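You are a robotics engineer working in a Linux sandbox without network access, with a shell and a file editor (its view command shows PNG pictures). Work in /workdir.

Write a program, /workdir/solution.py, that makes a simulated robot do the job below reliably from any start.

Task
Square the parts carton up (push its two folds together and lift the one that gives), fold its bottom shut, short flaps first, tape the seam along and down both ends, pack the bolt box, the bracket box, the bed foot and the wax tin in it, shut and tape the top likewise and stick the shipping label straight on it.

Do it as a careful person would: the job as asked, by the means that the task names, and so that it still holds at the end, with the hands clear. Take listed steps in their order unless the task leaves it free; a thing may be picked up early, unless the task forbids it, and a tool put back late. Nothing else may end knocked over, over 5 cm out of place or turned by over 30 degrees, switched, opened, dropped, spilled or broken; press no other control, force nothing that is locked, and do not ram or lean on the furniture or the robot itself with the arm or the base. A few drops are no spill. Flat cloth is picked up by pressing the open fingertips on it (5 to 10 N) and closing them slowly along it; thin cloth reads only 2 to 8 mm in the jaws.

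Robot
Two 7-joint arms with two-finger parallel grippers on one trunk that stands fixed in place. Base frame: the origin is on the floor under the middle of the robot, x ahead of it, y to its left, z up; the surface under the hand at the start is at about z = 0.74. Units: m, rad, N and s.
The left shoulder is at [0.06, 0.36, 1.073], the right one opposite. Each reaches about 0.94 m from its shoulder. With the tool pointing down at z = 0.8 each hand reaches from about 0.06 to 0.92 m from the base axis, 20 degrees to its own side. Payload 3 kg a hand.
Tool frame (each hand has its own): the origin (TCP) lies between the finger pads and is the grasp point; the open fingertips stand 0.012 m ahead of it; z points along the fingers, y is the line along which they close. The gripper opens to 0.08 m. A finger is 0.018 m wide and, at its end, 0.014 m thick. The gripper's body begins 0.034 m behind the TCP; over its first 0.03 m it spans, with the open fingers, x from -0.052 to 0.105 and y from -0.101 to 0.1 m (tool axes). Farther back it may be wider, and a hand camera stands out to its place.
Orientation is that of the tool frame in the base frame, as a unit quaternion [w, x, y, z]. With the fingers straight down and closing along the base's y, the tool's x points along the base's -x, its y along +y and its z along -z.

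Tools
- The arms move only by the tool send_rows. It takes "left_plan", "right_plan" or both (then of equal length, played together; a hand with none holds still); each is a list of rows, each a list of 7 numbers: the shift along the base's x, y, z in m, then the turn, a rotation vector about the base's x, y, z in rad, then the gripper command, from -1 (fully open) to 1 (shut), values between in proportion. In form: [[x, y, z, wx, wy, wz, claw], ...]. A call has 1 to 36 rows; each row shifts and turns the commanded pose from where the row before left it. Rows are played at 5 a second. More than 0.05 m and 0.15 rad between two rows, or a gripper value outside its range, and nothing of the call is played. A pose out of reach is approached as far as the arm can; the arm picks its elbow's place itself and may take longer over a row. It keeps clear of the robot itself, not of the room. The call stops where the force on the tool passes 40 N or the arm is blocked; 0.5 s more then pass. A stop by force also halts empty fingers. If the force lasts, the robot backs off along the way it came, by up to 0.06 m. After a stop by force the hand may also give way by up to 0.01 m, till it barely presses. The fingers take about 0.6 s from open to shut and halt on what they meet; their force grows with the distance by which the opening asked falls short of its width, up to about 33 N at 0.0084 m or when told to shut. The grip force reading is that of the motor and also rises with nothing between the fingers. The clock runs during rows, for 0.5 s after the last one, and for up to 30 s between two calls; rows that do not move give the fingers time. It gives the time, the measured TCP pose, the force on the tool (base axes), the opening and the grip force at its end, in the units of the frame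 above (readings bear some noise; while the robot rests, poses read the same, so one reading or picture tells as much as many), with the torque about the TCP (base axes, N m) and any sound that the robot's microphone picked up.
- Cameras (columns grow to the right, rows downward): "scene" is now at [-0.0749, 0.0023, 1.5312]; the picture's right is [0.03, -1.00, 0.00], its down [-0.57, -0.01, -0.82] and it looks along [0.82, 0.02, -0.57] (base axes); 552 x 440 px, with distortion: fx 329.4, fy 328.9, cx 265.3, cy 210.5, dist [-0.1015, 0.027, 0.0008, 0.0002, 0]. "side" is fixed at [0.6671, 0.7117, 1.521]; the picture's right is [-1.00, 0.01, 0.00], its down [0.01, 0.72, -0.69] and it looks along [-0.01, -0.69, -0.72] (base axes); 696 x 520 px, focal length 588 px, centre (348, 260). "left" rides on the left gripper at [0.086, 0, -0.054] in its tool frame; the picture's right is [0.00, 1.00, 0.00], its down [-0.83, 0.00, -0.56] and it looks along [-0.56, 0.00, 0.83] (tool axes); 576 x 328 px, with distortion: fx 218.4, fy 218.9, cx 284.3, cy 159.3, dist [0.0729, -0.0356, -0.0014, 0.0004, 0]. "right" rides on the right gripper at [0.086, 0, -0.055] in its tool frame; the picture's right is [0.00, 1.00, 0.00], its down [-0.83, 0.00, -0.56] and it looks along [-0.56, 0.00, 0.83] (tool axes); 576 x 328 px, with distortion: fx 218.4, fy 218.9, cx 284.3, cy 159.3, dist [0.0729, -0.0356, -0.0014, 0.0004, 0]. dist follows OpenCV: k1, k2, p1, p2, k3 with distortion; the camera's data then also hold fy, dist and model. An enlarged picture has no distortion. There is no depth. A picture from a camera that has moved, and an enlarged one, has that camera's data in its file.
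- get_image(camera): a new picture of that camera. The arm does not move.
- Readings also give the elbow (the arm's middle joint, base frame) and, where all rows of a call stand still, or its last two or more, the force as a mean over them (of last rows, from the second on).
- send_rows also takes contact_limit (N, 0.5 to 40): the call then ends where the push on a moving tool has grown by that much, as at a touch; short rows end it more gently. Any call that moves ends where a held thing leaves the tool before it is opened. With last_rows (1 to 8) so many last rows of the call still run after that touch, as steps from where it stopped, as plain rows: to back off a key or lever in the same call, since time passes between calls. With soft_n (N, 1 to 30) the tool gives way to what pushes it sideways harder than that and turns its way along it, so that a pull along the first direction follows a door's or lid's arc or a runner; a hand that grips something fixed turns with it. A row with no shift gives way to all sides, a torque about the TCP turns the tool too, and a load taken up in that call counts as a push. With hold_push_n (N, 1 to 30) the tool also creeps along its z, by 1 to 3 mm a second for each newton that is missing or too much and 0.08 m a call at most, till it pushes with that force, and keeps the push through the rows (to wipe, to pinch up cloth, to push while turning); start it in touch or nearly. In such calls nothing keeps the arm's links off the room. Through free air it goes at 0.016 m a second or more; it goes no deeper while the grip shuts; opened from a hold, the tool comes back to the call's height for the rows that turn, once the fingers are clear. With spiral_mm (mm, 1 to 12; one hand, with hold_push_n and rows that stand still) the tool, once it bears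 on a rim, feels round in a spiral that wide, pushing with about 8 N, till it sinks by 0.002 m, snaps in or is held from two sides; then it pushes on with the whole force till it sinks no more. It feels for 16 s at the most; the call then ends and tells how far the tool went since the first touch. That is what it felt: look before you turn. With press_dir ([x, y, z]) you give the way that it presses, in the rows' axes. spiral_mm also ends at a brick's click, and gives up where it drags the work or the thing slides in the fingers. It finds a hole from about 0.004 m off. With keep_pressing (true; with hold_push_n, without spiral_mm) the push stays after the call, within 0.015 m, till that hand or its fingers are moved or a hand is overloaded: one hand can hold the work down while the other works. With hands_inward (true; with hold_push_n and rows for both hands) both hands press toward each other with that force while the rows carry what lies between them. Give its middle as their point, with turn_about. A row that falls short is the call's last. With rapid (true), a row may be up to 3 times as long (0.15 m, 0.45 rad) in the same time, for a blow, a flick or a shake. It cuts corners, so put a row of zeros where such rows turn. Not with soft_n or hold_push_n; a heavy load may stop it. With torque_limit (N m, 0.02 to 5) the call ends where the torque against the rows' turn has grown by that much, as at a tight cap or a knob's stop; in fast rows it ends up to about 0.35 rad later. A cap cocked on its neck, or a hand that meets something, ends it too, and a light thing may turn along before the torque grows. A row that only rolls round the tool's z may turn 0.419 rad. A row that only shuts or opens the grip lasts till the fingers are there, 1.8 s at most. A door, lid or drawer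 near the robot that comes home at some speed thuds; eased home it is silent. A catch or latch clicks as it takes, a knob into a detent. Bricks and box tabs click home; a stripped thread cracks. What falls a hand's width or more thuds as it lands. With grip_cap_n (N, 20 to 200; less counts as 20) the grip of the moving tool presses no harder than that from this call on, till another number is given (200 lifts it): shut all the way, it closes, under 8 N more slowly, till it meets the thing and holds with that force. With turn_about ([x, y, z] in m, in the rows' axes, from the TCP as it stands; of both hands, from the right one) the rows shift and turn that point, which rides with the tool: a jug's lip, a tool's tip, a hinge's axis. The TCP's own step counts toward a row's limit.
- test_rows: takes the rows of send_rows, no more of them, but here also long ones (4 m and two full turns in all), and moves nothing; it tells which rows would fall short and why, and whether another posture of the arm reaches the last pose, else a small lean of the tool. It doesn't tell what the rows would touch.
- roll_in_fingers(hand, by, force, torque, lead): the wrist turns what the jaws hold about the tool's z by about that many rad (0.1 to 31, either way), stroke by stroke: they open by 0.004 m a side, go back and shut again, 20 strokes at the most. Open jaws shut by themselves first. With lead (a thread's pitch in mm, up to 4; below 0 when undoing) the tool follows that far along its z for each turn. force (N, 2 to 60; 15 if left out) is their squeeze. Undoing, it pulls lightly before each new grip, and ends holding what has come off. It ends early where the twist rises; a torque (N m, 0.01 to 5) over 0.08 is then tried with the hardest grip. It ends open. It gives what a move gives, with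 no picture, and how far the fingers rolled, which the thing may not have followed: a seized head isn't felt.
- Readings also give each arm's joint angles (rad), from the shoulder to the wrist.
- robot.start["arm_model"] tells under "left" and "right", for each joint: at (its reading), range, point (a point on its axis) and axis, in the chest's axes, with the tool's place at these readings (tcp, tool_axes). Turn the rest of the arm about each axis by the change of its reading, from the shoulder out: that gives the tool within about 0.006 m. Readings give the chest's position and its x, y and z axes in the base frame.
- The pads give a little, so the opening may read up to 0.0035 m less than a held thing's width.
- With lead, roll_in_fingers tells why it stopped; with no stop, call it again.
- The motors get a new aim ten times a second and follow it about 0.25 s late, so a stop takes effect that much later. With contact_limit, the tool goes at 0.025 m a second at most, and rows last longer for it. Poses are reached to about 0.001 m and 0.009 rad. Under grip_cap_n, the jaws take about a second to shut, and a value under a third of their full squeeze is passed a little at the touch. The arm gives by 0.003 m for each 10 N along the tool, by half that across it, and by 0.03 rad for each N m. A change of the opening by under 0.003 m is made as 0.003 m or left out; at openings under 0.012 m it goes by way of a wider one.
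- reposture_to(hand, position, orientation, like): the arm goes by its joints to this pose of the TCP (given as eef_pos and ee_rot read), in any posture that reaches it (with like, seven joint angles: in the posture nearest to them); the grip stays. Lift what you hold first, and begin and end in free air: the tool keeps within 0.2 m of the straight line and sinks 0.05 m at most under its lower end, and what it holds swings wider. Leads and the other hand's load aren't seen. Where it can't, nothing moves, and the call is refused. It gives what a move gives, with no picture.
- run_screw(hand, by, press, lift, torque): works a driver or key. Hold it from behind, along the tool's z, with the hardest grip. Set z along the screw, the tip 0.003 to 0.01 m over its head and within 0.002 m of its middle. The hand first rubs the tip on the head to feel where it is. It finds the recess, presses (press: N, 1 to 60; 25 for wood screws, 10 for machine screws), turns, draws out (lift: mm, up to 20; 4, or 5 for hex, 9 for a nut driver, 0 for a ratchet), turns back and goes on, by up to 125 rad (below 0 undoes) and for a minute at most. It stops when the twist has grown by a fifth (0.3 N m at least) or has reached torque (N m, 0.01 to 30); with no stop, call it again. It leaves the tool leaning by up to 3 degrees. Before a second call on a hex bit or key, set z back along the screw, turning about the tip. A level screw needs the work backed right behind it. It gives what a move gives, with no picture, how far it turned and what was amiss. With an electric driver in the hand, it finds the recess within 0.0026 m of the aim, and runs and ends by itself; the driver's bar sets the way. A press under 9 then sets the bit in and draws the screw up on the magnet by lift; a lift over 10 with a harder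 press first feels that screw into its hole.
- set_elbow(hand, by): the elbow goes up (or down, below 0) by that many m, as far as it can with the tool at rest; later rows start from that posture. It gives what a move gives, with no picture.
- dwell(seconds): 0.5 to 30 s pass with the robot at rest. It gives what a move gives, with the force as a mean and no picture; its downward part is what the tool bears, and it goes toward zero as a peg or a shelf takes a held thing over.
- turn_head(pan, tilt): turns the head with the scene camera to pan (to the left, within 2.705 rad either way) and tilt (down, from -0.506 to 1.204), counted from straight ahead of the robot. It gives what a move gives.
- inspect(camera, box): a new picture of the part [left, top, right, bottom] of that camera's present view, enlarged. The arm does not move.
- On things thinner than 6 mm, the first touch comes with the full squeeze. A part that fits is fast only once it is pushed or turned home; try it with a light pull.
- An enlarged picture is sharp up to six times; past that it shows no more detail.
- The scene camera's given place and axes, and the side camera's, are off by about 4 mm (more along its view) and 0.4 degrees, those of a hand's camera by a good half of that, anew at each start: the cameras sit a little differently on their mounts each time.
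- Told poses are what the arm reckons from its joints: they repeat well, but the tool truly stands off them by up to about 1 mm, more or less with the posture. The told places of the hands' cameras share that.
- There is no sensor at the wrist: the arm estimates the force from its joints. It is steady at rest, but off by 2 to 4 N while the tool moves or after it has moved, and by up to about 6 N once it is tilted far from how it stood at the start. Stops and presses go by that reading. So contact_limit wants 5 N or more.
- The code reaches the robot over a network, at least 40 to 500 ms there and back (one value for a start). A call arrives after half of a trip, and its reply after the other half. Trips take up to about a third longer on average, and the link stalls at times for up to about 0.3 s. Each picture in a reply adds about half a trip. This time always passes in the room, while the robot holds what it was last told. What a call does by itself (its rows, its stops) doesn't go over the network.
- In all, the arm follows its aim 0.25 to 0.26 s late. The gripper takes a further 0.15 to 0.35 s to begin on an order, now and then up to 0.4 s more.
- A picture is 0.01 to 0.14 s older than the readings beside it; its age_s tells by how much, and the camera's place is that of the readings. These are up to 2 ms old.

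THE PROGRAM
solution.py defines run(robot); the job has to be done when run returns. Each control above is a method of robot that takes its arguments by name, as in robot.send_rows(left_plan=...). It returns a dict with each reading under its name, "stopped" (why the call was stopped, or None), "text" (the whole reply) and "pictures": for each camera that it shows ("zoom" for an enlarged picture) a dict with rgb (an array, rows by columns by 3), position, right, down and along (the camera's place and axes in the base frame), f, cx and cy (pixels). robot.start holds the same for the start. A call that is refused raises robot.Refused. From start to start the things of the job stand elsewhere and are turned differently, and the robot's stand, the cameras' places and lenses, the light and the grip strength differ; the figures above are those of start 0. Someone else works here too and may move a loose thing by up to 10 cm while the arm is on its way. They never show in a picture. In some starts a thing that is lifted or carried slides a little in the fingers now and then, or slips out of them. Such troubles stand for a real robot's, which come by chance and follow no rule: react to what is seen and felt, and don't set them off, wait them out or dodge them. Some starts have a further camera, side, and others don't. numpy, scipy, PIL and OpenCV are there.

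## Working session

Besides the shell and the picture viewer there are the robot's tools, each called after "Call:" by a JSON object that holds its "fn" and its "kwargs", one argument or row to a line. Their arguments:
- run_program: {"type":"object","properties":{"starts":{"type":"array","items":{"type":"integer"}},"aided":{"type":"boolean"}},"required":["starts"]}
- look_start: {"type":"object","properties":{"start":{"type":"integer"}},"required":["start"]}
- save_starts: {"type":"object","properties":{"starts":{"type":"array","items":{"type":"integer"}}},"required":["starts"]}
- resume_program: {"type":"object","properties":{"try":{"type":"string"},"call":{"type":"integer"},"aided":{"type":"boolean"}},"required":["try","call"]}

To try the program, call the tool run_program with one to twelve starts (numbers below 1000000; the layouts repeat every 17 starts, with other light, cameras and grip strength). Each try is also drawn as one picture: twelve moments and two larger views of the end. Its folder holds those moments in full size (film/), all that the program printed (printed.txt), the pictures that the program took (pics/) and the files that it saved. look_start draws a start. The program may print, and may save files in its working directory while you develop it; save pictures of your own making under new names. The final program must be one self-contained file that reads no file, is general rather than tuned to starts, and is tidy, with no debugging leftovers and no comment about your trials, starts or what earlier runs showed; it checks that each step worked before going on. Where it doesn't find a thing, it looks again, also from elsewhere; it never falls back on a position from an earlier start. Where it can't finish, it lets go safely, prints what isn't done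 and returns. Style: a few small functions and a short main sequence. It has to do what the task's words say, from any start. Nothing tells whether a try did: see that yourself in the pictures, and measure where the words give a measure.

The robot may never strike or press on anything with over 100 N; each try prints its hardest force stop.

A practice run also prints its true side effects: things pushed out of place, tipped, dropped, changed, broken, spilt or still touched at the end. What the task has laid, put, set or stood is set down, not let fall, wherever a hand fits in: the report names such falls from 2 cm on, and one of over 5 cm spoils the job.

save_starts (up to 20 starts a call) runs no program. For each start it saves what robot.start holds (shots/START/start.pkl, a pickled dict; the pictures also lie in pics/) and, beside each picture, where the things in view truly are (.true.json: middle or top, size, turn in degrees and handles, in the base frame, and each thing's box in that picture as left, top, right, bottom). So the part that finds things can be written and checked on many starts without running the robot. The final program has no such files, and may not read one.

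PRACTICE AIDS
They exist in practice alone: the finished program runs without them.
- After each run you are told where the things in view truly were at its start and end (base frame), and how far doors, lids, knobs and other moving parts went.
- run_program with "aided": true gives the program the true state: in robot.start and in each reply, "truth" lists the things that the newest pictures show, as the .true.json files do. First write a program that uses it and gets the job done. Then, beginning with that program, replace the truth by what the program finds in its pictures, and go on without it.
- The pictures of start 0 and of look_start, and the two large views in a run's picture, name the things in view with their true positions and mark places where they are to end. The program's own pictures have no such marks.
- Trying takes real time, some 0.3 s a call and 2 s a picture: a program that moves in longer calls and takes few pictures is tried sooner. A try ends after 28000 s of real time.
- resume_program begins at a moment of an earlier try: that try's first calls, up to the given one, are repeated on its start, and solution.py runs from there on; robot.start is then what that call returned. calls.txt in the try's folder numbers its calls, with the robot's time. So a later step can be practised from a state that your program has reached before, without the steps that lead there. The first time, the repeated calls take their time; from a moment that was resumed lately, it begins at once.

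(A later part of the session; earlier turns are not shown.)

```bash
cd /workdir/dev; cat src/20_vision.py
```

```text
# ---------------------------------------------------------------- seeing

GRID_STEP = 0.005
GRID = np.stack(np.meshgrid(np.arange(0.45, 1.02, GRID_STEP), np.arange(-0.7, 0.7, GRID_STEP), [TABLE], indexing="ij"), -1)[:, :, 0]


def ramp(value, none, full):
    return np.clip((value - none) / (full - none), 0, 1)


def colour_shares(redder, bluer, lighter):
    """How much each pixel is of each colour, given the logarithms of how it differs from the table."""
    warm = ramp(redder, 0.12, 0.22)
    shares = {"red": ramp(redder, 0.42, 0.62) * ramp(bluer, -0.3, -0.2),
              "orange": warm * ramp(bluer, -0.36, -0.46),
              "white": ramp(lighter, -0.05, 0.2) * ramp(bluer, 0.02, 0.1) * ramp(redder, 0.35, 0.25),
              "blue": ramp(bluer - redder, 0.1, 0.25),
              "green": ramp(redder, -0.05, -0.14) * ramp(bluer, 0.05, -0.05),
              "grey": ramp(redder, 0.04, 0.09) * ramp(redder, 0.26, 0.2) * ramp(bluer, -0.14, -0.06) * ramp(lighter, -0.1, -0.3)}
    shares["table"] = np.clip(1 - warm - sum(shares.values()), 0, 1)
    shares["brown"] = np.clip(warm - shares["red"] - shares["white"], 0, 1)
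    return shares


class Picture:
    """A picture from a hand's camera, without its distortion and in logarithms of its colours."""

    def __init__(self, picture):
        self.position = np.array(picture["position"])
        lens = np.array([[picture["f"], 0, picture["cx"]], [0, picture["fy"], picture["cy"]], [0, 0, 1]])
        self.matrix = lens @ [picture["right"], picture["down"], picture["along"]]
        rgb = cv2.undistort(picture["rgb"], lens, np.array(picture["dist"], float))
        self.filled = rgb.max(axis=2) > 0
        self.channels = cv2.split(np.log(cv2.GaussianBlur(rgb.astype(np.float32), (0, 0), 0.6) + 8))

    def project(self, points):
        image = (points - self.position) @ self.matrix.T
        return image[..., :2] / np.maximum(image[..., 2:], 0.01)

    def sample(self, image, points):
        return cv2.remap(image, self.project(points).astype(np.float32), None, cv2.INTER_LINEAR)

    def near_dark_lines(self):
        """1 on thin dark lines, falling to 0 at 40 pixels from them."""
        darker = cv2.morphologyEx(self.channels[0], cv2.MORPH_BLACKHAT, np.ones((13, 13)))
        lines = cv2.erode(np.uint8(darker > 0.6), np.ones((2, 2))) & self.filled
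        return cv2.GaussianBlur(ramp(cv2.distanceTransform(1 - lines, cv2.DIST_L2, 5), 40, 0), (0, 0), 2)


class View(Picture):
    """A picture of the table, sorted into colours."""

    def __init__(self, picture):
        super().__init__(picture)
        red, green, blue = self.channels
        self.colour = np.dstack([red - green, blue - green, green])
        slope = np.hypot(*np.gradient(green))
        self.edges = cv2.GaussianBlur(ramp(slope, 0.01, 0.08), (0, 0), 1.5)

        rows, columns = np.indices(green.shape)
        rays = np.dstack([columns, rows, np.ones_like(rows)]) @ np.linalg.inv(self.matrix).T
        self.ground = (self.position + rays * (TABLE - self.position[2]) / np.minimum(rays[..., 2:], -1e-3))[..., :2]
        fingers = (rows > picture["cy"] + 0.27 * picture["f"]) & (np.abs(columns - picture["cx"]) > 0.3 * picture["f"])
        usable = ~fingers & self.filled & (np.abs(self.ground - [0.85, 0]) < [0.45, 0.8]).all(axis=2)

        greenish = usable & (red - green < 0.04) & (blue - green < -0.08)
        if greenish.mean() < 0.02:
            raise Snag("the table is out of sight")
        self.colour -= np.median(self.colour[greenish], axis=0)
        self.shares = colour_shares(*cv2.split(self.colour))

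        bare = usable & (self.shares["table"] > 0.9) & (self.colour[..., 2] > -0.6)
        self.outline = cv2.convexHull(cv2.findNonZero(cv2.erode(bare.astype(np.uint8), np.ones((7, 7)))))[:, 0]
        self.whole = np.ones_like(green)
        self.known = usable * cv2.fillConvexPoly(np.zeros_like(green), self.outline, 1)

    def paint(self, place, coats):
        """Fills the outline of each (corners, image) pair from its image; gives the patch and where it lies."""
        turn, origin, size = spin(Z, place.yaw).T, place.point(), self.known.shape[::-1]
        hulls = [cv2.convexHull((16 * self.project(origin + solid @ turn)).astype(np.int32))[:, 0] for solid, _ in coats]
        pixels = np.clip(np.vstack(hulls) // 16, 0, np.subtract(size, 2))
        (left, top), (right, bottom) = pixels.min(axis=0), pixels.max(axis=0) + 2
        window = np.s_[top:bottom, left:right]
        patch = np.zeros_like(self.known[window])
        for hull, (_, image) in zip(hulls, coats):
            mask = cv2.fillConvexPoly(np.zeros(patch.shape, np.uint8), hull - 16 * np.int32([left, top]), 1, shift=4)
            cv2.copyTo(image[window], mask, patch)
        return patch, window

    def total(self, place, coats):
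        return float(self.paint(place, coats)[0].sum())

    def along_edge(self, place, start, end):
        """The length, in pixels, over which an edge shows on this line."""
        points = place.point() + np.linspace(start, end, 25)[None] @ spin(Z, place.yaw).T
        return float(self.sample(self.edges, points)[0, 1:] @ np.linalg.norm(np.diff(self.project(points[0]), axis=0), axis=1))

    def evidence(self, colours, known):
        """For a thing of these colours: 1 where they show, -1 on the bare table, a little against on other things."""
        own = np.minimum(sum(self.shares[name] for name in colours), 1)
        return known * (1.3 * own - 0.7 * self.shares["table"] - 0.3)

    def likely_places(self, thing, known):
        """The few places at which all of the thing's colours show, with bare table around them."""
        main = thing.coats[0][1]
        points, radius = GRID + main.height * Z, main.width / 2
        likely = np.minimum(disc_mean(self.sample(self.shares["table"], points), 3 * radius), 0.4)
        for colours, _ in thing.coats:
            likely *= disc_mean(self.sample(known * sum(self.shares[name] for name in colours), points), 1.2 * radius)
        peaks, least = [], 0.2 * likely.max()
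        while len(peaks) < 3 and likely.max() > max(least, 1e-3):
            peaks.append(GRID.reshape(-1, 3)[likely.argmax()])
            likely[np.linalg.norm(GRID - peaks[-1], axis=2) < 3 * radius] = 0
        return [[Place(*Place(x, y, yaw).point(-main.along, -main.across)[:2], yaw) for yaw in thing.headings]
                for x, y, _ in peaks]

    def fit(self, thing, known, starts):
        """The best place for the thing near these starts, and how well it matches: 1 at the most."""
        coats = [(corners(part), self.evidence(colours, known)) for colours, part in thing.coats]
        score = partial(self.total, coats=coats)
        _, rough = max((climb(score, start, dict(x=0.008, y=0.008), 1) for start in starts), key=itemgetter(0))
        top, best = climb(score, rough, dict(x=0.006, y=0.006, yaw=6 * (len(thing.headings) > 1)))
        return best, top / max(self.total(best, [(solid, self.whole) for solid, _ in coats]), 50)

    def search(self, thing, others):
        """Fits the thing wherever it may be, leaving out the `others`, which are (place, solids) pairs."""
        known = self.known.copy()
        for place, solids in others:
            patch, window = self.paint(place, [(solid, self.whole) for solid in solids])
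            known[window] *= 1 - patch
        known = cv2.erode(known, np.ones((5, 5)))
        for starts in self.likely_places(thing, known):
            place, match = self.fit(thing, known, starts)
            table, around = (self.total(place, [(corners(part, 0.015), image) for part in thing.parts]
                                        + [(corners(part), 0 * image) for part in thing.parts])
                             for image in (known * self.shares["table"], known))
            yield place, match * min(table / (0.7 * around + 30), 1) ** 2


def climb(score, start, steps, rounds=4):
    """Changes the fields named in `steps`, by ever smaller steps, while the score rises."""
    best, top = start, score(start)
    for scale in 0.5 ** np.arange(rounds):
        before = -np.inf
        while top > before:
            before = top
            for (field, step), sign in product(steps.items(), (scale, -scale)):
                trial = replace(best, **{field: getattr(best, field) + sign * step})
                if (value := score(trial)) > top:
                    best, top = trial, value
    return top, best


def disc_mean(image, radius):
    reach = round(radius / GRID_STEP)
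    disc = cv2.getStructuringElement(cv2.MORPH_ELLIPSE, (2 * reach + 1,) * 2).astype(np.float32)
    return cv2.filter2D(image, -1, disc / disc.sum(), borderType=cv2.BORDER_CONSTANT)


class Scene:
    """Finds things by fitting their silhouettes to the colours in some views."""

    def __init__(self, pictures):
        self.views = [View(picture) for picture in pictures]

    def inside_table(self, points):
        outline = cv2.convexHull(np.float32([view.ground[row, column] for view in self.views for column, row in view.outline]))
        return np.array([cv2.pointPolygonTest(outline, point[:2], True) for point in points])

    def carton(self, shapes):
        """The carton, in the one of these shapes that fits best; flaps that are not shut may stand at any angle."""
        evidence = [view.evidence(["brown"], view.known) for view in self.views]

        def covered(carton, images=evidence):
            solids = carton_solids(carton)
            return sum(view.total(carton, [(solid, image) for solid in solids]) for view, image in zip(self.views, images))

        def score(carton):
            flaps = carton_solids(carton)[1:]
            return covered(carton) + 4 * sum(view.along_edge(carton, *flap[1::2]) for flap in flaps for view in self.views)

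        brown = sum(view.sample(image, GRID) for view, image in zip(self.views, evidence))
        x, y, _ = GRID.reshape(-1, 3)[disc_mean(brown, 0.12).argmax()]
        fits = []
        for shape in shapes:
            _, rough = max((climb(covered, replace(shape, x=x, y=y, yaw=yaw), dict(x=0.02, y=0.02, yaw=12), 2)
                            for yaw in (0, 45, 90, 135)), key=itemgetter(0))
            bends = (dict(opening=8) if isinstance(shape, Lying) else
                     dict(long_flaps=16, short_flaps=16) if shape.long_flaps < 90 else {})
            fits.append(climb(score, rough, dict(x=0.006, y=0.006, yaw=3, **bends)))
        _, best = max(fits, key=itemgetter(0))
        if covered(best) > 0.6 * covered(best, [view.known for view in self.views]) > 2000:
            return best.facing(90 if isinstance(best, Lying) else SPOT.yaw)

    def thing(self, thing, others):
        """Where the thing stands, as the nearer camera sees it."""
        fits = [(match - 0.5 * abs(place.y - view.position[1]), place)
                for view in self.views for place, match in view.search(thing, others) if match > 0.35]
        return max(fits, key=itemgetter(0))[1] if fits else None

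    def thing_near(self, thing, place):
        place, match = max((view.fit(thing, view.known, [place]) for view in self.views), key=itemgetter(1))
        return place if match > 0.35 else None

    def yellowing(self, carton, along, down=0.0):
        """How much yellower than the card on both sides the seam is there, or the end wall `down` from it."""
        points = np.array([[carton.point(along, across + offset, carton.rim + CARD - down) for offset in (-0.008, 0, 0.008)]
                           for across in (-0.055, 0, 0.055)])
        view = min(self.views, key=lambda view: np.linalg.norm(view.position - points[1, 1]))
        left, middle, right = np.median(view.sample(view.colour, points)[..., 1], axis=1)
        return min(left, right) - middle

    def tape_along(self, carton):
        """The share of the seam that is taped."""
        return np.mean([self.yellowing(carton, along) > 0.12 for along in np.linspace(-0.09, 0.09, 10)])

    def tape_down_ends(self, carton):
        return all(self.yellowing(carton, side * (HALF_L + CARD / 2), down) > 0.12
                   for side, down in product((1, -1), (0.025, 0.04)))

    def contents(self, carton):
        """The colours, in each view, of the part of the carton in which the items are stacked."""
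        points = np.array([[carton.point(along, across, TABLE + 0.04) for along in np.linspace(-0.03, 0.03, 13)]
                           for across in np.linspace(-0.07, 0.07, 29)])
        return np.array([view.sample(view.colour, points) for view in self.views])
```

```bash
cd /workdir/dev; cat src/30_carton.py src/40_tape.py
```

```text
# ---------------------------------------------------------------- squaring and turning the carton

def on_flat(flat, side, height, gap=SHUT):
    return at(flat.point(side * 0.13, 0.03, TABLE + height), tool(0, -10), gap=gap)


def slide_flat(rig, flat, goal):
    """Drags the flat carton to `goal` under a fingertip of each hand."""
    rig.both(lambda side: [on_flat(flat, side, 0.03), on_flat(flat, side, 0.0055)], speed=0.012)
    rig.both(lambda side: [on_flat(flat.toward(goal, share), side, 0.0055) for share in (0.33, 0.67, 1)], speed=0.02)
    rig.both(lambda side: on_flat(goal, side, 0.05))


def rising_fold(flat, angle, inward=0.0, up=0.0):
    """A point just under the right fold, when the short walls have risen to `angle`."""
    return flat.point(-FLAT_L + 0.15 * (1 - cos(angle)) + inward, 0,
                      TABLE + 0.002 + 0.15 * max(sin(angle) - 0.04, 0) + up)


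def break_open(rig, flat):
    """Pushes the folds together and lifts the right one till the flat carton has given."""
    def finger(side, angle, squeeze, up=0.0):
        point = rising_fold(flat, angle, squeeze, up) if side < 0 else flat.point(FLAT_L - squeeze, 0, TABLE + 0.002 + up)
        return at(point, tool(flat.yaw - 90), (0, -side * 0.014, 0.012), SHUT)

    rig.travel(**{hand: finger(side, 0, -0.014, 0.025) for hand, side in SIDE.items()})
    rig.both(lambda side: [finger(side, *step) for step in
                           ((0, -0.014), (0, 0.008), (5, 0.008), (5, 0.015), (9, 0.015), (15, 0.011), (22, 0.006), (30, 0.003))],
             speed=0.005)
    if (rig.pose("left").p - rig.aim["left"].p)[1] > 0.006:
        rig.both(lambda side: [finger(side, 0, 0.005), finger(side, 0, -0.01)], speed=0.008)
        raise Snag("the folds did not give")
    rig.both(lambda side: [finger(side, *step) for step in
                           ((34, 0.002), (20, -0.002), (8, -0.004), (8, -0.02), (8, -0.02, 0.06))], speed=0.015)


def square_up(rig, flat):
    """Lifts the right fold against the left hand and bends the creases past square."""
    def backstop(outward, height=0.002):
        return at(flat.point(FLAT_L + outward, 0, TABLE + height), tool(flat.yaw - 180),
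                  (-0.009, 0, 0.012), gap=0.05)

    def hook(angle, inward=0.0, up=0.0, lean=13):
        """The outer finger at the rising fold, the inner one over the panel that it carries."""
        return at(rising_fold(flat, angle, inward, up), tool(flat.yaw - 90, 0, lean), (0, -0.04, 0.012), OPEN)

    rig.travel(0.86, left=backstop(0.014, 0.03), right=hook(6, -0.014, 0.03))
    rig.move(left=backstop(0.014), right=hook(6, -0.014), speed=0.006)
    squeeze = {6: 0.007, 14: 0.006, 22: 0.005, 30: 0.003}
    rig.move(left=[backstop(-s) for s in squeeze.values()],
             right=[hook(angle, s) for angle, s in squeeze.items()], speed=0.007)
    angles = range(40, 91, 10)
    # From half way on, the rising wall leans on the left hand's body, which makes room.
    rig.move(left=[backstop(max(-0.002, 0.043 - 0.054 * cos(a) / sin(a))) for a in angles],
             right=[hook(a) for a in angles], speed=0.014)
    rig.move(right=hook(90, 0, 0.003, lean=1), speed=0.004)
    rig.move(left=[backstop(0.06, 0.03), backstop(0.16, 0.25)])
    rig.move(right=[hook(a, 0, 0.004, lean=0) for a in range(100, 141, 10)], speed=0.014)
    rig.wait(CREASE_TIME)
    rig.move(right=[hook(a, 0, 0.017, lean=0) for a in range(140, 99, -10)] + [hook(90, 0, 0.06, lean=0)], speed=0.02)


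def stand_up(rig, tube, spot):
    """Takes the lying tube by its upper flap and stands it on its far end."""
    def held(share, lift, back=0.0, gap=None):
        place, roll = tube.toward(spot.facing(90), share), 90 * share
        middle = place.point(z=TABLE + (WALL / 2 + FLAP) * sin(roll) + 0.0785 * cos(roll) + lift)
        grasp = [-0.112 - back, -HALF_W * cos(tube.opening), HALF_W]
        return Pose(middle + spin(Z, place.yaw - 90) @ spin(Y, roll) @ grasp,
                    tool(place.yaw - 180, 0, 90 - roll), gap)

    rig.reposture("left", held(0, 0.06, 0.08), [0.99, 0.4, -0.13, 2.48, -2.25, 1.36, 1.4])
    rig.move(left=[held(0, 0, 0.05, 0.052), held(0, 0)], speed=0.025)
    pinch_card(rig)
    rig.move(left=[held(share, 0.045) for share in (0, 0.25, 0.5, 0.75, 1)], speed=0.025, turn=0.11)
    rig.move(left=held(1, 0), speed=0.012)
    rig.grip("left", 0.05)
    rig.move(left=held(1, 0, 0.06))


def pinch_card(rig):
    rig.grip("left", SHUT)
    if not 0.5 * CARD < rig.gap("left") < 2 * CARD:
        raise Snag("missed the flap")


def shift_by_flap(rig, carton, spot):
    """Brings the open carton to the work spot by its left long flap."""
    def held(share, lift=0.0, back=0.0, gap=None):
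        place, reach = carton.toward(spot, share), FLAP - 0.016 + back
        return Pose(place.point(0, HALF_W - reach * sin(carton.long_flaps), carton.rim + reach * cos(carton.long_flaps) + lift),
                    tool(place.yaw, 0, np.clip(carton.long_flaps, -20, 20)), gap)

    rig.travel(1.06, left=held(0, back=0.05, gap=0.06))
    rig.move(left=held(0), speed=0.02)
    pinch_card(rig)
    rig.move(left=[held(share, 0.005) for share in (0, 0.25, 0.5, 0.75, 1)] + [held(1)], speed=0.03)
    rig.grip("left", 0.05)
    rig.move(left=held(1, back=0.05))


def turn_over(rig, carton, spot):
    """Clamps the carton between both hands and turns it end over end onto its taped bottom."""
    def clamp(side, z, share=0.0, angle=0, off=-0.004):
        place = carton.toward(Place(0.665, spot.y, 0), share)
        frame = spin(Z, place.yaw) @ spin(Y, angle)
        lean = (50 if angle < 90 else 25) * cos(angle)
        reach = HALF_W + CARD / 2 + 0.012 * cos(lean) + 0.009 * abs(sin(lean)) + off
        return Pose(place.point(z=z + 0.012 * abs(sin(lean))) + frame @ [-0.04, side * reach, 0],
                    frame @ tool(-90 * side, lean - 90), OPEN)

    grasp = UPSIDE_DOWN - 0.058
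    rest = UPRIGHT + UPSIDE_DOWN - WALL - grasp
    rig.travel(0.96, **{hand: clamp(side, grasp + 0.03, off=0.016) for hand, side in SIDE.items()})
    rig.both(lambda side: [clamp(side, grasp, off=0.012), clamp(side, grasp)], speed=0.008)
    try:
        rig.both(lambda side: [clamp(side, grasp + 0.02, share) for share in (0, 0.25, 0.5, 0.75, 1)]
                 + [clamp(side, 0.925, 1, angle) for angle in range(0, 151, 15)]
                 + [clamp(side, 0.89, 1, 165), clamp(side, rest + 0.025, 1, 180)], speed=0.025, turn=0.11)
    except Snag:
        rig.set_down(BOTH)
        raise
    rig.both(lambda side: [clamp(side, rest, 1, 180), clamp(side, rest, 1, 180, 0.015)], speed=0.008)
    rig.both(lambda side: clamp(side, rest + 0.1, 1, 180, 0.06))


# ---------------------------------------------------------------- the flaps

def on_short_flap(carton, side, inward, height):
    """The inner fingertip, `inward` of the short flap's crease and `height` over it."""
    lean = max(np.interp(inward, (-0.09, -0.03, 0.02), (16, 11, 0)), np.interp(height, (0.02, 0.055), (0, 6)))
    return at(carton.point(-side * (HALF_L - inward), 0, carton.rim - CARD + height),
              tool(carton.yaw + 90 - 15 * side, -lean), (0, -side * 0.047, 0.012), OPEN)


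def on_long_flap(carton, side, inward, height):
    """Both fingertips, `inward` of the long flap's crease and `height` over it."""
    lean = np.interp(inward, (-0.09, -0.02), (0, 22))
    return at(carton.point(0, side * (HALF_W - inward), carton.rim + height),
              tool(carton.yaw - 90 * side, -lean), gap=OPEN)


def bend_flaps(rig, finger, carton, path, way_out):
    """Takes both hands, mirrored, through (inward, height) points and lets the creases set."""
    rig.travel(**{hand: finger(carton, side, *path[0]) for hand, side in SIDE.items()})
    rig.both(lambda side: [finger(carton, side, *point) for point in path[1:]], speed=0.016)
    rig.wait(CREASE_TIME)
    rig.both(lambda side: [finger(carton, side, *point) for point in way_out], speed=0.025)


def behind_flap(angle):
    """Points that take a fingertip down outside a flap at `angle`, and raise a spread flap."""
    outside, top = FLAP * sin(min(angle, 0)) - 0.03, FLAP * cos(min(angle, 0))
    return ([(outside, top + 0.03), (outside, top - 0.032)]
            + [(0.06 * sin(a) - 0.009, 0.06 * cos(a) - 0.004) for a in range(-45, 0, 15) if a > angle])


def fold_short_flaps(rig, carton):
    """Bends the short flaps well past level, so that they stay down."""
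    bend_flaps(rig, on_short_flap, carton,
               behind_flap(carton.short_flaps)
               + [(-0.009, 0.06), (0.021, 0.053), (0.04, 0.029), (0.045, 0.002), (0.049, -0.017),
                  (0.037, -0.033), (0.027, -0.038), (0.02, -0.038)],
               [(0.037, -0.036), (0.042, 0.03)])


def fold_long_flaps(rig, carton):
    """Bends the long flaps down to level; they spring back half way."""
    bend_flaps(rig, on_long_flap, carton,
               behind_flap(carton.long_flaps)
               + [(-0.008, 0.063), (0.014, 0.061), (0.028, 0.052), (0.038, 0.039), (0.042, 0.026),
                  (0.042, 0.014), (0.04, 0.002)],
               [(0.036, 0.03), (0.02, 0.08)])


def spread_long_flaps(rig, carton):
    bend_flaps(rig, on_long_flap, carton,
               [(0.03, 0.11), (0.03, 0.055)]
               + [(0.055 * sin(a) + 0.008 * cos(a), 0.055 * cos(a) + 0.004) for a in range(0, -121, -20)],
               [(-0.045, 0.05), (-0.045, 0.09)])


def spread_short_flaps(rig, carton):
    bend_flaps(rig, on_short_flap, carton,
               [(0.025, 0.11), (0.025, 0.055)]
               + [(0.055 * sin(a) + 0.008 * cos(a), 0.055 * cos(a)) for a in range(0, -76, -15)],
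               [(-0.03, 0.05), (-0.02, 0.09)])


# ---------------------------------------------------------------- the tape gun

ROLLER = 0.012                           # its radius


@dataclass
class Hold:
    """How the gun sits in the right hand: its shifts, and how far its head has sagged."""
    along: float = 0.0
    across: float = 0.0
    up: float = 0.0
    sag: float = 0.0


def on_gun(gun, hold=Hold(), up=0.0, back=0.0, gap=None):
    """The right hand on the handle of the lying gun."""
    return at(gun.point(-0.036 - hold.along, -0.018, TABLE + 0.029 + up),
              tool(gun.yaw + 180, 23 + hold.sag), (0, 0, back), gap)


def roller_at(carton, hold, along, z, tilt, across=0.0):
    """The right hand with the gun's roller there and its handle tilted toward the robot."""
    frame = spin(Z, carton.yaw) @ spin(Y, -tilt)
    return Pose(carton.point(along, across, z) + frame @ [0.0325, 0, 0.178 + hold.along],
                frame @ tool(90, hold.sag - 67))


GUN_READY = roller_at(Place(0.76, -0.24, -25), Hold(), 0, 0.88, 15)
ELBOW_OUT = {"left": [-0.85, 0.6, 1.4, 2.0, -0.7, 0.95, 0.0],
             "right": [-1.0, 1.1, 1.3, 1.9, -1.4, 0.85, -2.4]}


def see_hold(rig, start, **steps):
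    """Measures the hold by the dark ring around the gun's hub, which lies right under the hand's camera."""
    rig.wait(1.0)
    picture, hand = Picture(*rig.pictures(["right"])), rig.pose("right")
    lines, angles = picture.near_dark_lines(), np.arange(95, 266, 5)
    ring = np.c_[ROLL.along + 0.0375 * cos(angles), ROLL.across + 0.0375 * sin(angles), TABLE + 0.056 + 0 * angles]

    def score(hold):
        grasp = on_gun(Place(0, 0), hold)
        points = hand.p + (ring + [0, hold.across, hold.up] - grasp.p) @ grasp.R @ hand.R.T
        return picture.sample(lines, points[None]).mean()

    match, hold = climb(score, start, steps, 6)
    if match < 0.93:
        raise Snag("the gun sits badly in the fingers")
    return hold


def reach_gun(rig, gun):
    rig.reposture("right", on_gun(gun, up=0.2), ELBOW_OUT["right"])
    rig.move(right=on_gun(gun, back=0.07, gap=OPEN))


def grip_gun(rig, gun):
    rig.move(right=[on_gun(gun, back=0.05), on_gun(gun)], speed=0.015)
    rig.grip("right", SHUT)
    if not 0.016 < rig.gap("right") < 0.028:
        raise Snag("missed the gun's handle")
    return see_hold(rig, Hold(), along=0.003, across=0.003, up=0.003)


def lift_gun(rig, gun, hold):
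    rig.move(right=on_gun(gun, up=0.04), speed=0.02)
    rig.move(right=[on_gun(gun, up=0.2), GUN_READY])
    return see_hold(rig, hold, along=0.003, sag=2)


def put_gun_back(rig, gun, hold):
    rig.move(right=[on_gun(gun, hold, up=0.2), on_gun(gun, hold, up=0.03)])
    rig.move(right=on_gun(gun, hold), speed=0.008)
    rig.grip("right", 0.06)
    rig.move(right=[on_gun(gun, hold, back=0.07), on_gun(gun, up=0.2)], speed=0.03)


def facing_end(carton, side):
    """A hand whose camera sees the end wall on its side."""
    return Pose(carton.point(-side * HALF_L, 0, carton.rim + 0.15) + [-0.02, side * 0.15, 0], tool(-90 * side), OPEN)


def lay_tape(rig, carton, hold):
    """Runs a strip up the far end, along the seam and down the near end, and cuts it.

    The left hand holds the flaps shut ahead of the roller, then steadies the carton from the side.
    The right elbow is kept out to the side, so that the wrist never has to bend backward.
    """
    def roller(along, height, tilt, across=0.0):
        return roller_at(carton, hold, along, carton.rim + height, tilt, across)

    def feel_end(side, guess, height, tilt):
        """Presses the roller on an end wall; returns where along the carton that wall lies."""
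        start = guess + side * (ROLLER + 0.004)
        depth = rig.press("right", roller(start, height, tilt), 0.004, -side * spin(Z, carton.yaw) @ X)
        return start - side * (depth + pressed)

    def on_both_flaps(height, across=0.0):
        return at(carton.point(-0.075, across, carton.rim + height), tool(carton.yaw, -12), gap=OPEN)

    def on_edge(height, outward=0.0, lean=60):
        return at(carton.point(-0.06, HALF_W - 0.018 + outward, carton.rim + height),
                  tool(carton.yaw + 105, lean), (-0.009, 0, 0.012), gap=0.05)

    length, pressed, down, elbow = 2 * HALF_L + CARD, ROLLER - 0.007, -0.058, carton.rim + 0.2
    rig.reposture("left", on_both_flaps(0.15), ELBOW_OUT["left"])
    rig.move(left=on_both_flaps(0.07))
    rig.move(left=on_both_flaps(0.008), speed=0.014)
    rig.press("left", on_both_flaps(0.006), 0.011)
    rig.move(right=roller(length / 2 + 0.045, 0.03, -45))
    rig.lower_elbow("right", elbow)
    rig.move(right=roller(length / 2 + 0.028, down, -50))
    far = feel_end(1, length / 2, down, -50)
    rig.move(right=roller(far + pressed, -0.002, -50), speed=0.007)
    for step in (far + 0.006, 0.011, -34), (far + 0.001, 0.017, -19), (far - 0.006, 0.017, -3):
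        rig.move(right=roller(*step), speed=0.007, turn=0.1)
        rig.lower_elbow("right", elbow)
    top = ROLLER - rig.press("right", roller(far - 0.006, ROLLER, -3), 0.0055)
    rig.move(right=roller(0.04, top, -3), speed=0.01)

    rig.move(left=[on_both_flaps(0.04), on_both_flaps(0.05, 0.13), on_edge(0.04, 0.05, 40), on_edge(0.02)])
    rig.lower_elbow("left", carton.rim + 0.25)
    rig.press("left", on_edge(0.003), 0.011)
    near = far - length
    rig.move(right=roller(near + 0.004, top, -3), speed=0.012)
    rig.move(right=[roller(near - 0.012, ROLLER, -3), roller(near - 0.02, ROLLER, 15), roller(near - 0.02, -0.005, 70)],
             speed=0.007)
    wall = feel_end(-1, near, -0.005, 70) - pressed
    rig.move(right=roller(wall, down, 70), speed=0.007)
    rig.move(right=[roller(wall, down, 45), roller(wall - 0.002, down, 25)], turn=0.08)
    rig.move(right=roller(wall - 0.035, down, 25), speed=0.01)

    rig.move(left=on_edge(0.05, 0.04), speed=0.02)
    rig.move(right=[roller(wall - 0.04, 0.05, 20), roller(-0.1, 0.05, 10, -0.1)])
    rig.lower_elbow("right", 1.17)
    rig.move(right=GUN_READY)
```

```bash
cd /workdir/dev; cat src/50_pack.py src/60_label.py
```

```text
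# ---------------------------------------------------------------- planning grasps

def balls(xs, ys, zs, radius):
    return [(x, y, z, radius) for x in xs for y in ys for z in zs]


# The hand as balls in the tool frame: body, camera, plug, last link and, at the end, the fingers.
HAND = np.array(balls((-0.018, 0, 0.018), np.linspace(-0.089, 0.089, 11), (-0.046, -0.07, -0.093), 0.012)
                + balls((0.079, 0.095), (-0.006, 0.006), (-0.059, -0.072), 0.011)
                + balls((-0.041,), (-0.03, 0, 0.03), (-0.053, -0.07), 0.012)
                + balls((0,), (0,), (-0.15, -0.18, -0.21), 0.052)
                + balls((0,), (-0.045, 0.045), (0.002, -0.012, -0.027), 0.01))
FLAT_CARTON = [Part(2 * FLAT_L, 2 * FLAT_W, 0.0125)]
OPEN_CARTON = [Part(0.335, 0.155, 0.162), Part(0.225, 0.295, 0.14)]
FLOOR = TABLE + CARD

# The hand only fits into the carton with its fingers closing along it, so the items make two stacks at its middle.
# For each item: its place across the carton, the height at which it is let go, the hand's turn and its leans.
Stowage = namedtuple("Stowage", "across release turn leans")
STOWAGE = {"bolt box": Stowage(0.031, FLOOR + 0.006, -90, (25, 30)),
           "bracket box": Stowage(0.034, FLOOR + 0.038, 90, (-5, 0)),
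           "bed foot": Stowage(-0.045, FLOOR + 0.013, 90, (25,)),
           "wax tin": Stowage(-0.044, FLOOR + 0.041, 90, (15, 20))}

Grasp = namedtuple("Grasp", "hand pick put room")


def hand_points(pose):
    return pose.p + HAND[:, :3] @ pose.R.T


def forearm_points(hand, pose):
    """The wrist's centre, and the forearm's end, which carries it from one side."""
    centre = wrist(hand, pose)
    aside = np.cross(centre - pose.p, pose.R[:, 2])
    return [centre, centre + 0.08 * SIDE[hand] * aside / np.linalg.norm(aside)]


def play(hand, pose):
    """How far the arm is from being stretched straight, and its wrist from its stops in turning and bending."""
    span, fingers = wrist(hand, pose) - SHOULDER[hand], pose.R[:, 2]
    length, heading = np.linalg.norm(span), np.arctan2(span[1], span[0])
    twist = abs(SIDE[hand] * (wrist_yaw(hand, pose.R) - np.degrees(heading)) + 45)
    forearm_slope = np.arcsin(span[2] / length) - np.arccos(min((length ** 2 + 0.0475) / (0.786 * length), 1))
    bend = forearm_slope + np.arctan2(-fingers[2], fingers[:2] @ [np.cos(heading), np.sin(heading)])
    return min(reach_left(hand, pose), 0.002 * (145 - twist), 0.05 * (bend + 0.2))


def distances(points, obstacles):
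    """Each point's distance from the nearest of the obstacles, which are (place, parts) pairs."""
    gaps = []
    for place, parts in obstacles:
        for part in parts:
            d = np.abs((points - place.point(part.along, part.across)) @ spin(Z, place.yaw))
            if part.round:
                d[:, 0], d[:, 1] = np.hypot(d[:, 0], d[:, 1]), 0
            gaps.append(np.linalg.norm(np.maximum(d - [part.length / 2, part.width / 2, part.height], 0), axis=1))
    return np.min(gaps, axis=0)


def room_at(hand, pose, obstacles):
    """The least margin that the arm has in this pose: in its reach, over the table and among the obstacles."""
    reach = play(hand, pose)
    if reach < 0:
        return reach
    points, radii = np.vstack([forearm_points(hand, pose), hand_points(pose)]), np.r_[0.06, 0.055, HAND[:, 3]]
    return min(reach, (points[:, 2] - radii - TABLE)[:-6].min(), (distances(points, obstacles) - radii).min())


def on_item(item, point, yaw, lean, offset=0.0, roll=0):
    """The hand high up on an item that stands on `point`."""
    part = item.parts[0]
    height = max(part.height - (0.008 if roll else 0.003),
                 0.004 + 0.012 * cos(lean) + 0.009 * abs(sin(lean)) + 0.048 * abs(sin(roll)))
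    return Pose(point + spin(Z, yaw) @ [offset, 0, height], tool(yaw, 0, roll) @ spin(Y, lean))


def best_of(options):
    """Of (grasp, cost) pairs, the grasp with the most room that reaches least toward the back of the table."""
    def merit(option):
        (hand, pick, put, room), cost = option
        outermost = (hand_points(pick)[:, 0] + HAND[:, 3]).max()
        turning = abs(wrist_yaw(hand, pick.R) - wrist_yaw(hand, put.R))
        return min(room, 0.012) + 0.1 * min(room, 0.04) - 0.15 * max(outermost - 0.95, 0) - 1.5e-5 * turning - cost

    return max(options, key=merit)[0]


def plan_packing(item, place, carton, obstacles):
    """Chooses the hand, its heading and its lean for taking the item straight into the carton."""
    part, (across, release, turn, leans) = item.parts[0], STOWAGE[item.name]
    headings, offsets = (range(0, 360, 15), [0]) if part.round else ([place.yaw, place.yaw + 180], [0, -0.012, 0.012])
    options = []
    for hand, yaw, lean, offset, tilt in product(SIDE, headings, leans, offsets, (0, -10, 10)):
        pick = on_item(item, place.point(), yaw, lean + tilt, offset)
        put = on_item(item, carton.point(0, across, release + abs(sin(tilt)) * part.length / 4),
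                      carton.yaw + turn, lean, offset)
        room = min(play(hand, put), room_at(hand, pick, [*obstacles, (carton, OPEN_CARTON)]))
        options.append((Grasp(hand, pick, put, room), 0.3 * abs(offset) + 0.0005 * abs(tilt)))
    return best_of(options)


def plan_fetching(item, place, carton, obstacles, free_places):
    """For an item that cannot be packed from where it stands: a move to a place from which it can."""
    headings, offset = (range(0, 360, 10), 0.007) if item.parts[0].round else (place.yaw + np.r_[0, 180], 0.02)
    options = []
    for hand, yaw, askew, lean, shift, roll in product(SIDE, headings, [0] if item.parts[0].round else [0, -15, 15],
                                                       range(-35, 56, 5), (0, -offset, offset), (0, -16, 16)):
        pick = on_item(item, place.point(), yaw + askew, lean, shift, roll)
        options.append((Grasp(hand, pick, pick, room_at(hand, pick, obstacles)),
                        0.0002 * abs(roll) + 0.0001 * abs(askew) + 0.00002 * abs(lean) + 0.05 * abs(shift)))
    hand, pick, _, room = best_of(options)
    puts = []
    for free, turn in product(free_places if room > 0 else [], (0, 45, -45, 90, -90)):
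        goal = replace(free, yaw=place.yaw + turn)
        put = shifted(carried(pick, place, goal), 0.003 * Z)
        if room_at(hand, put, obstacles) > min(room, 0.012):
            puts.append((plan_packing(item, goal, carton, obstacles).room, put))
            if puts[-1][0] > 0.01 or len(puts) > 20:
                break
    if not puts:
        raise Snag(f"no room for a hand at the {item.name}")
    return Grasp(hand, pick, max(puts, key=lambda option: option[0])[1], room)


# ---------------------------------------------------------------- packing

def way_into(carton, item):
    """Shifts from the item's place in the carton: in clear of the wall, then over to it, past the other stack."""
    across, release, _, _ = STOWAGE[item.name]
    inward, rim = -0.012 * np.sign(across) * spin(Z, carton.yaw) @ Y, (carton.rim - release) * Z
    return [inward + rim + 0.03 * Z, inward + rim - 0.008 * Z, rim - 0.028 * Z]


def carry(rig, item, grasp, way, clear):
    """Takes the item from under the hand, over things at the height `clear`, and sets it down by `way`."""
    hand, pick, put, _ = grasp
    width, way = item.parts[0].width, [shifted(put, shift) for shift in way]
    rig.move(speed=0.015, **{hand: [shifted(pick, 0.03 * Z), pick]})
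    rig.grip(hand, SHUT)
    if not -0.005 < rig.gap(hand) - width < 0.012:
        raise Snag(f"missed the {item.name}")
    try:
        rig.move(speed=0.015, **{hand: shifted(pick, 0.03 * Z)})
        rig.travel(clear, **{hand: way[0]})
        rig.move(speed=0.012, **{hand: [*way[1:], put]})
    except Snag:
        if rig.holds(hand):
            rig.travel(clear, **{hand: shifted(pick, 0.03 * Z)})
        raise
    rig.grip(hand, width + 0.02)
    rig.move(speed=0.02, **{hand: way[::-1]})


# ---------------------------------------------------------------- the label

LABEL_ACROSS = -0.038                    # beside the seam, on the near flap
LABEL_POSTURE = [-0.9, 1.1, 1.2, 1.9, -1.9, 0.7, -0.3]


def on_label(label, back=0.0, up=0.0, gap=None):
    """The left hand at the end of the label that overhangs its feeder."""
    return at(label.point(0, -0.0515, TABLE + 0.077 + up), tool(label.yaw, 0, 52), (0, 0, back), gap)


def reach_label(rig, label):
    rig.reposture("left", on_label(label, 0.035, 0.13), LABEL_POSTURE)
    rig.move(left=on_label(label, 0.035, gap=0.048))


def take_label(rig, label):
    rig.move(left=on_label(label), speed=0.012)
    rig.grip("left", SHUT)
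    rig.move(left=[on_label(label, up=0.05), on_label(label, 0.015, 0.11)], speed=0.008)


def over_carton(carton, along, height):
    """The left hand holding the label steeply, to lay it down toward the far end."""
    return Pose(carton.point(along, LABEL_ACROSS, carton.rim + CARD + height), tool(carton.yaw - 90, 0, 30))


def rub_down(rig, carton, points, stay=False):
    """Presses the right fingertips on (along, across) points of the label."""
    def finger(along, across, height):
        return at(carton.point(along, LABEL_ACROSS + across, carton.rim + CARD + height),
                  tool(carton.yaw + 135, -60), (0.009, 0, 0.012), SHUT)

    for point in points:
        rig.move(right=finger(*point, 0.012), speed=0.025)
        rig.press("right", finger(*point, 0), 0.006)
        if not (stay and point == points[-1]):
            rig.move(right=finger(*point, 0.012), speed=0.015)


def stick_label(rig, carton):
    """Lays the label on; the right hand holds it down while it is peeled off the left finger."""
    beside = at(carton.point(0.08, LABEL_ACROSS - 0.06, carton.rim + 0.04), tool(carton.yaw + 135, -60), gap=SHUT)
    rig.travel(0.99, left=over_carton(carton, 0, 0.125), right=beside)
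    rig.move(left=[over_carton(carton, -0.008, 0.07), over_carton(carton, -0.026, 0.048),
                   over_carton(carton, -0.0335, 0.033)], speed=0.007)
    rub_down(rig, carton, [(0.035, -0.018), (0.008, -0.018)], stay=True)
    rig.grip("left", 0.015)
    rig.move(left=[over_carton(carton, -0.06, 0.045), over_carton(carton, -0.09, 0.07)], speed=0.007)
    rig.move(left=over_carton(carton, -0.14, 0.17), right=shifted(rig.aim["right"], 0.018 * Z))
    rub_down(rig, carton, [(-0.025, 0), (-0.042, 0), (0, 0), (0.04, 0.01)])
    rig.move(right=beside)
```

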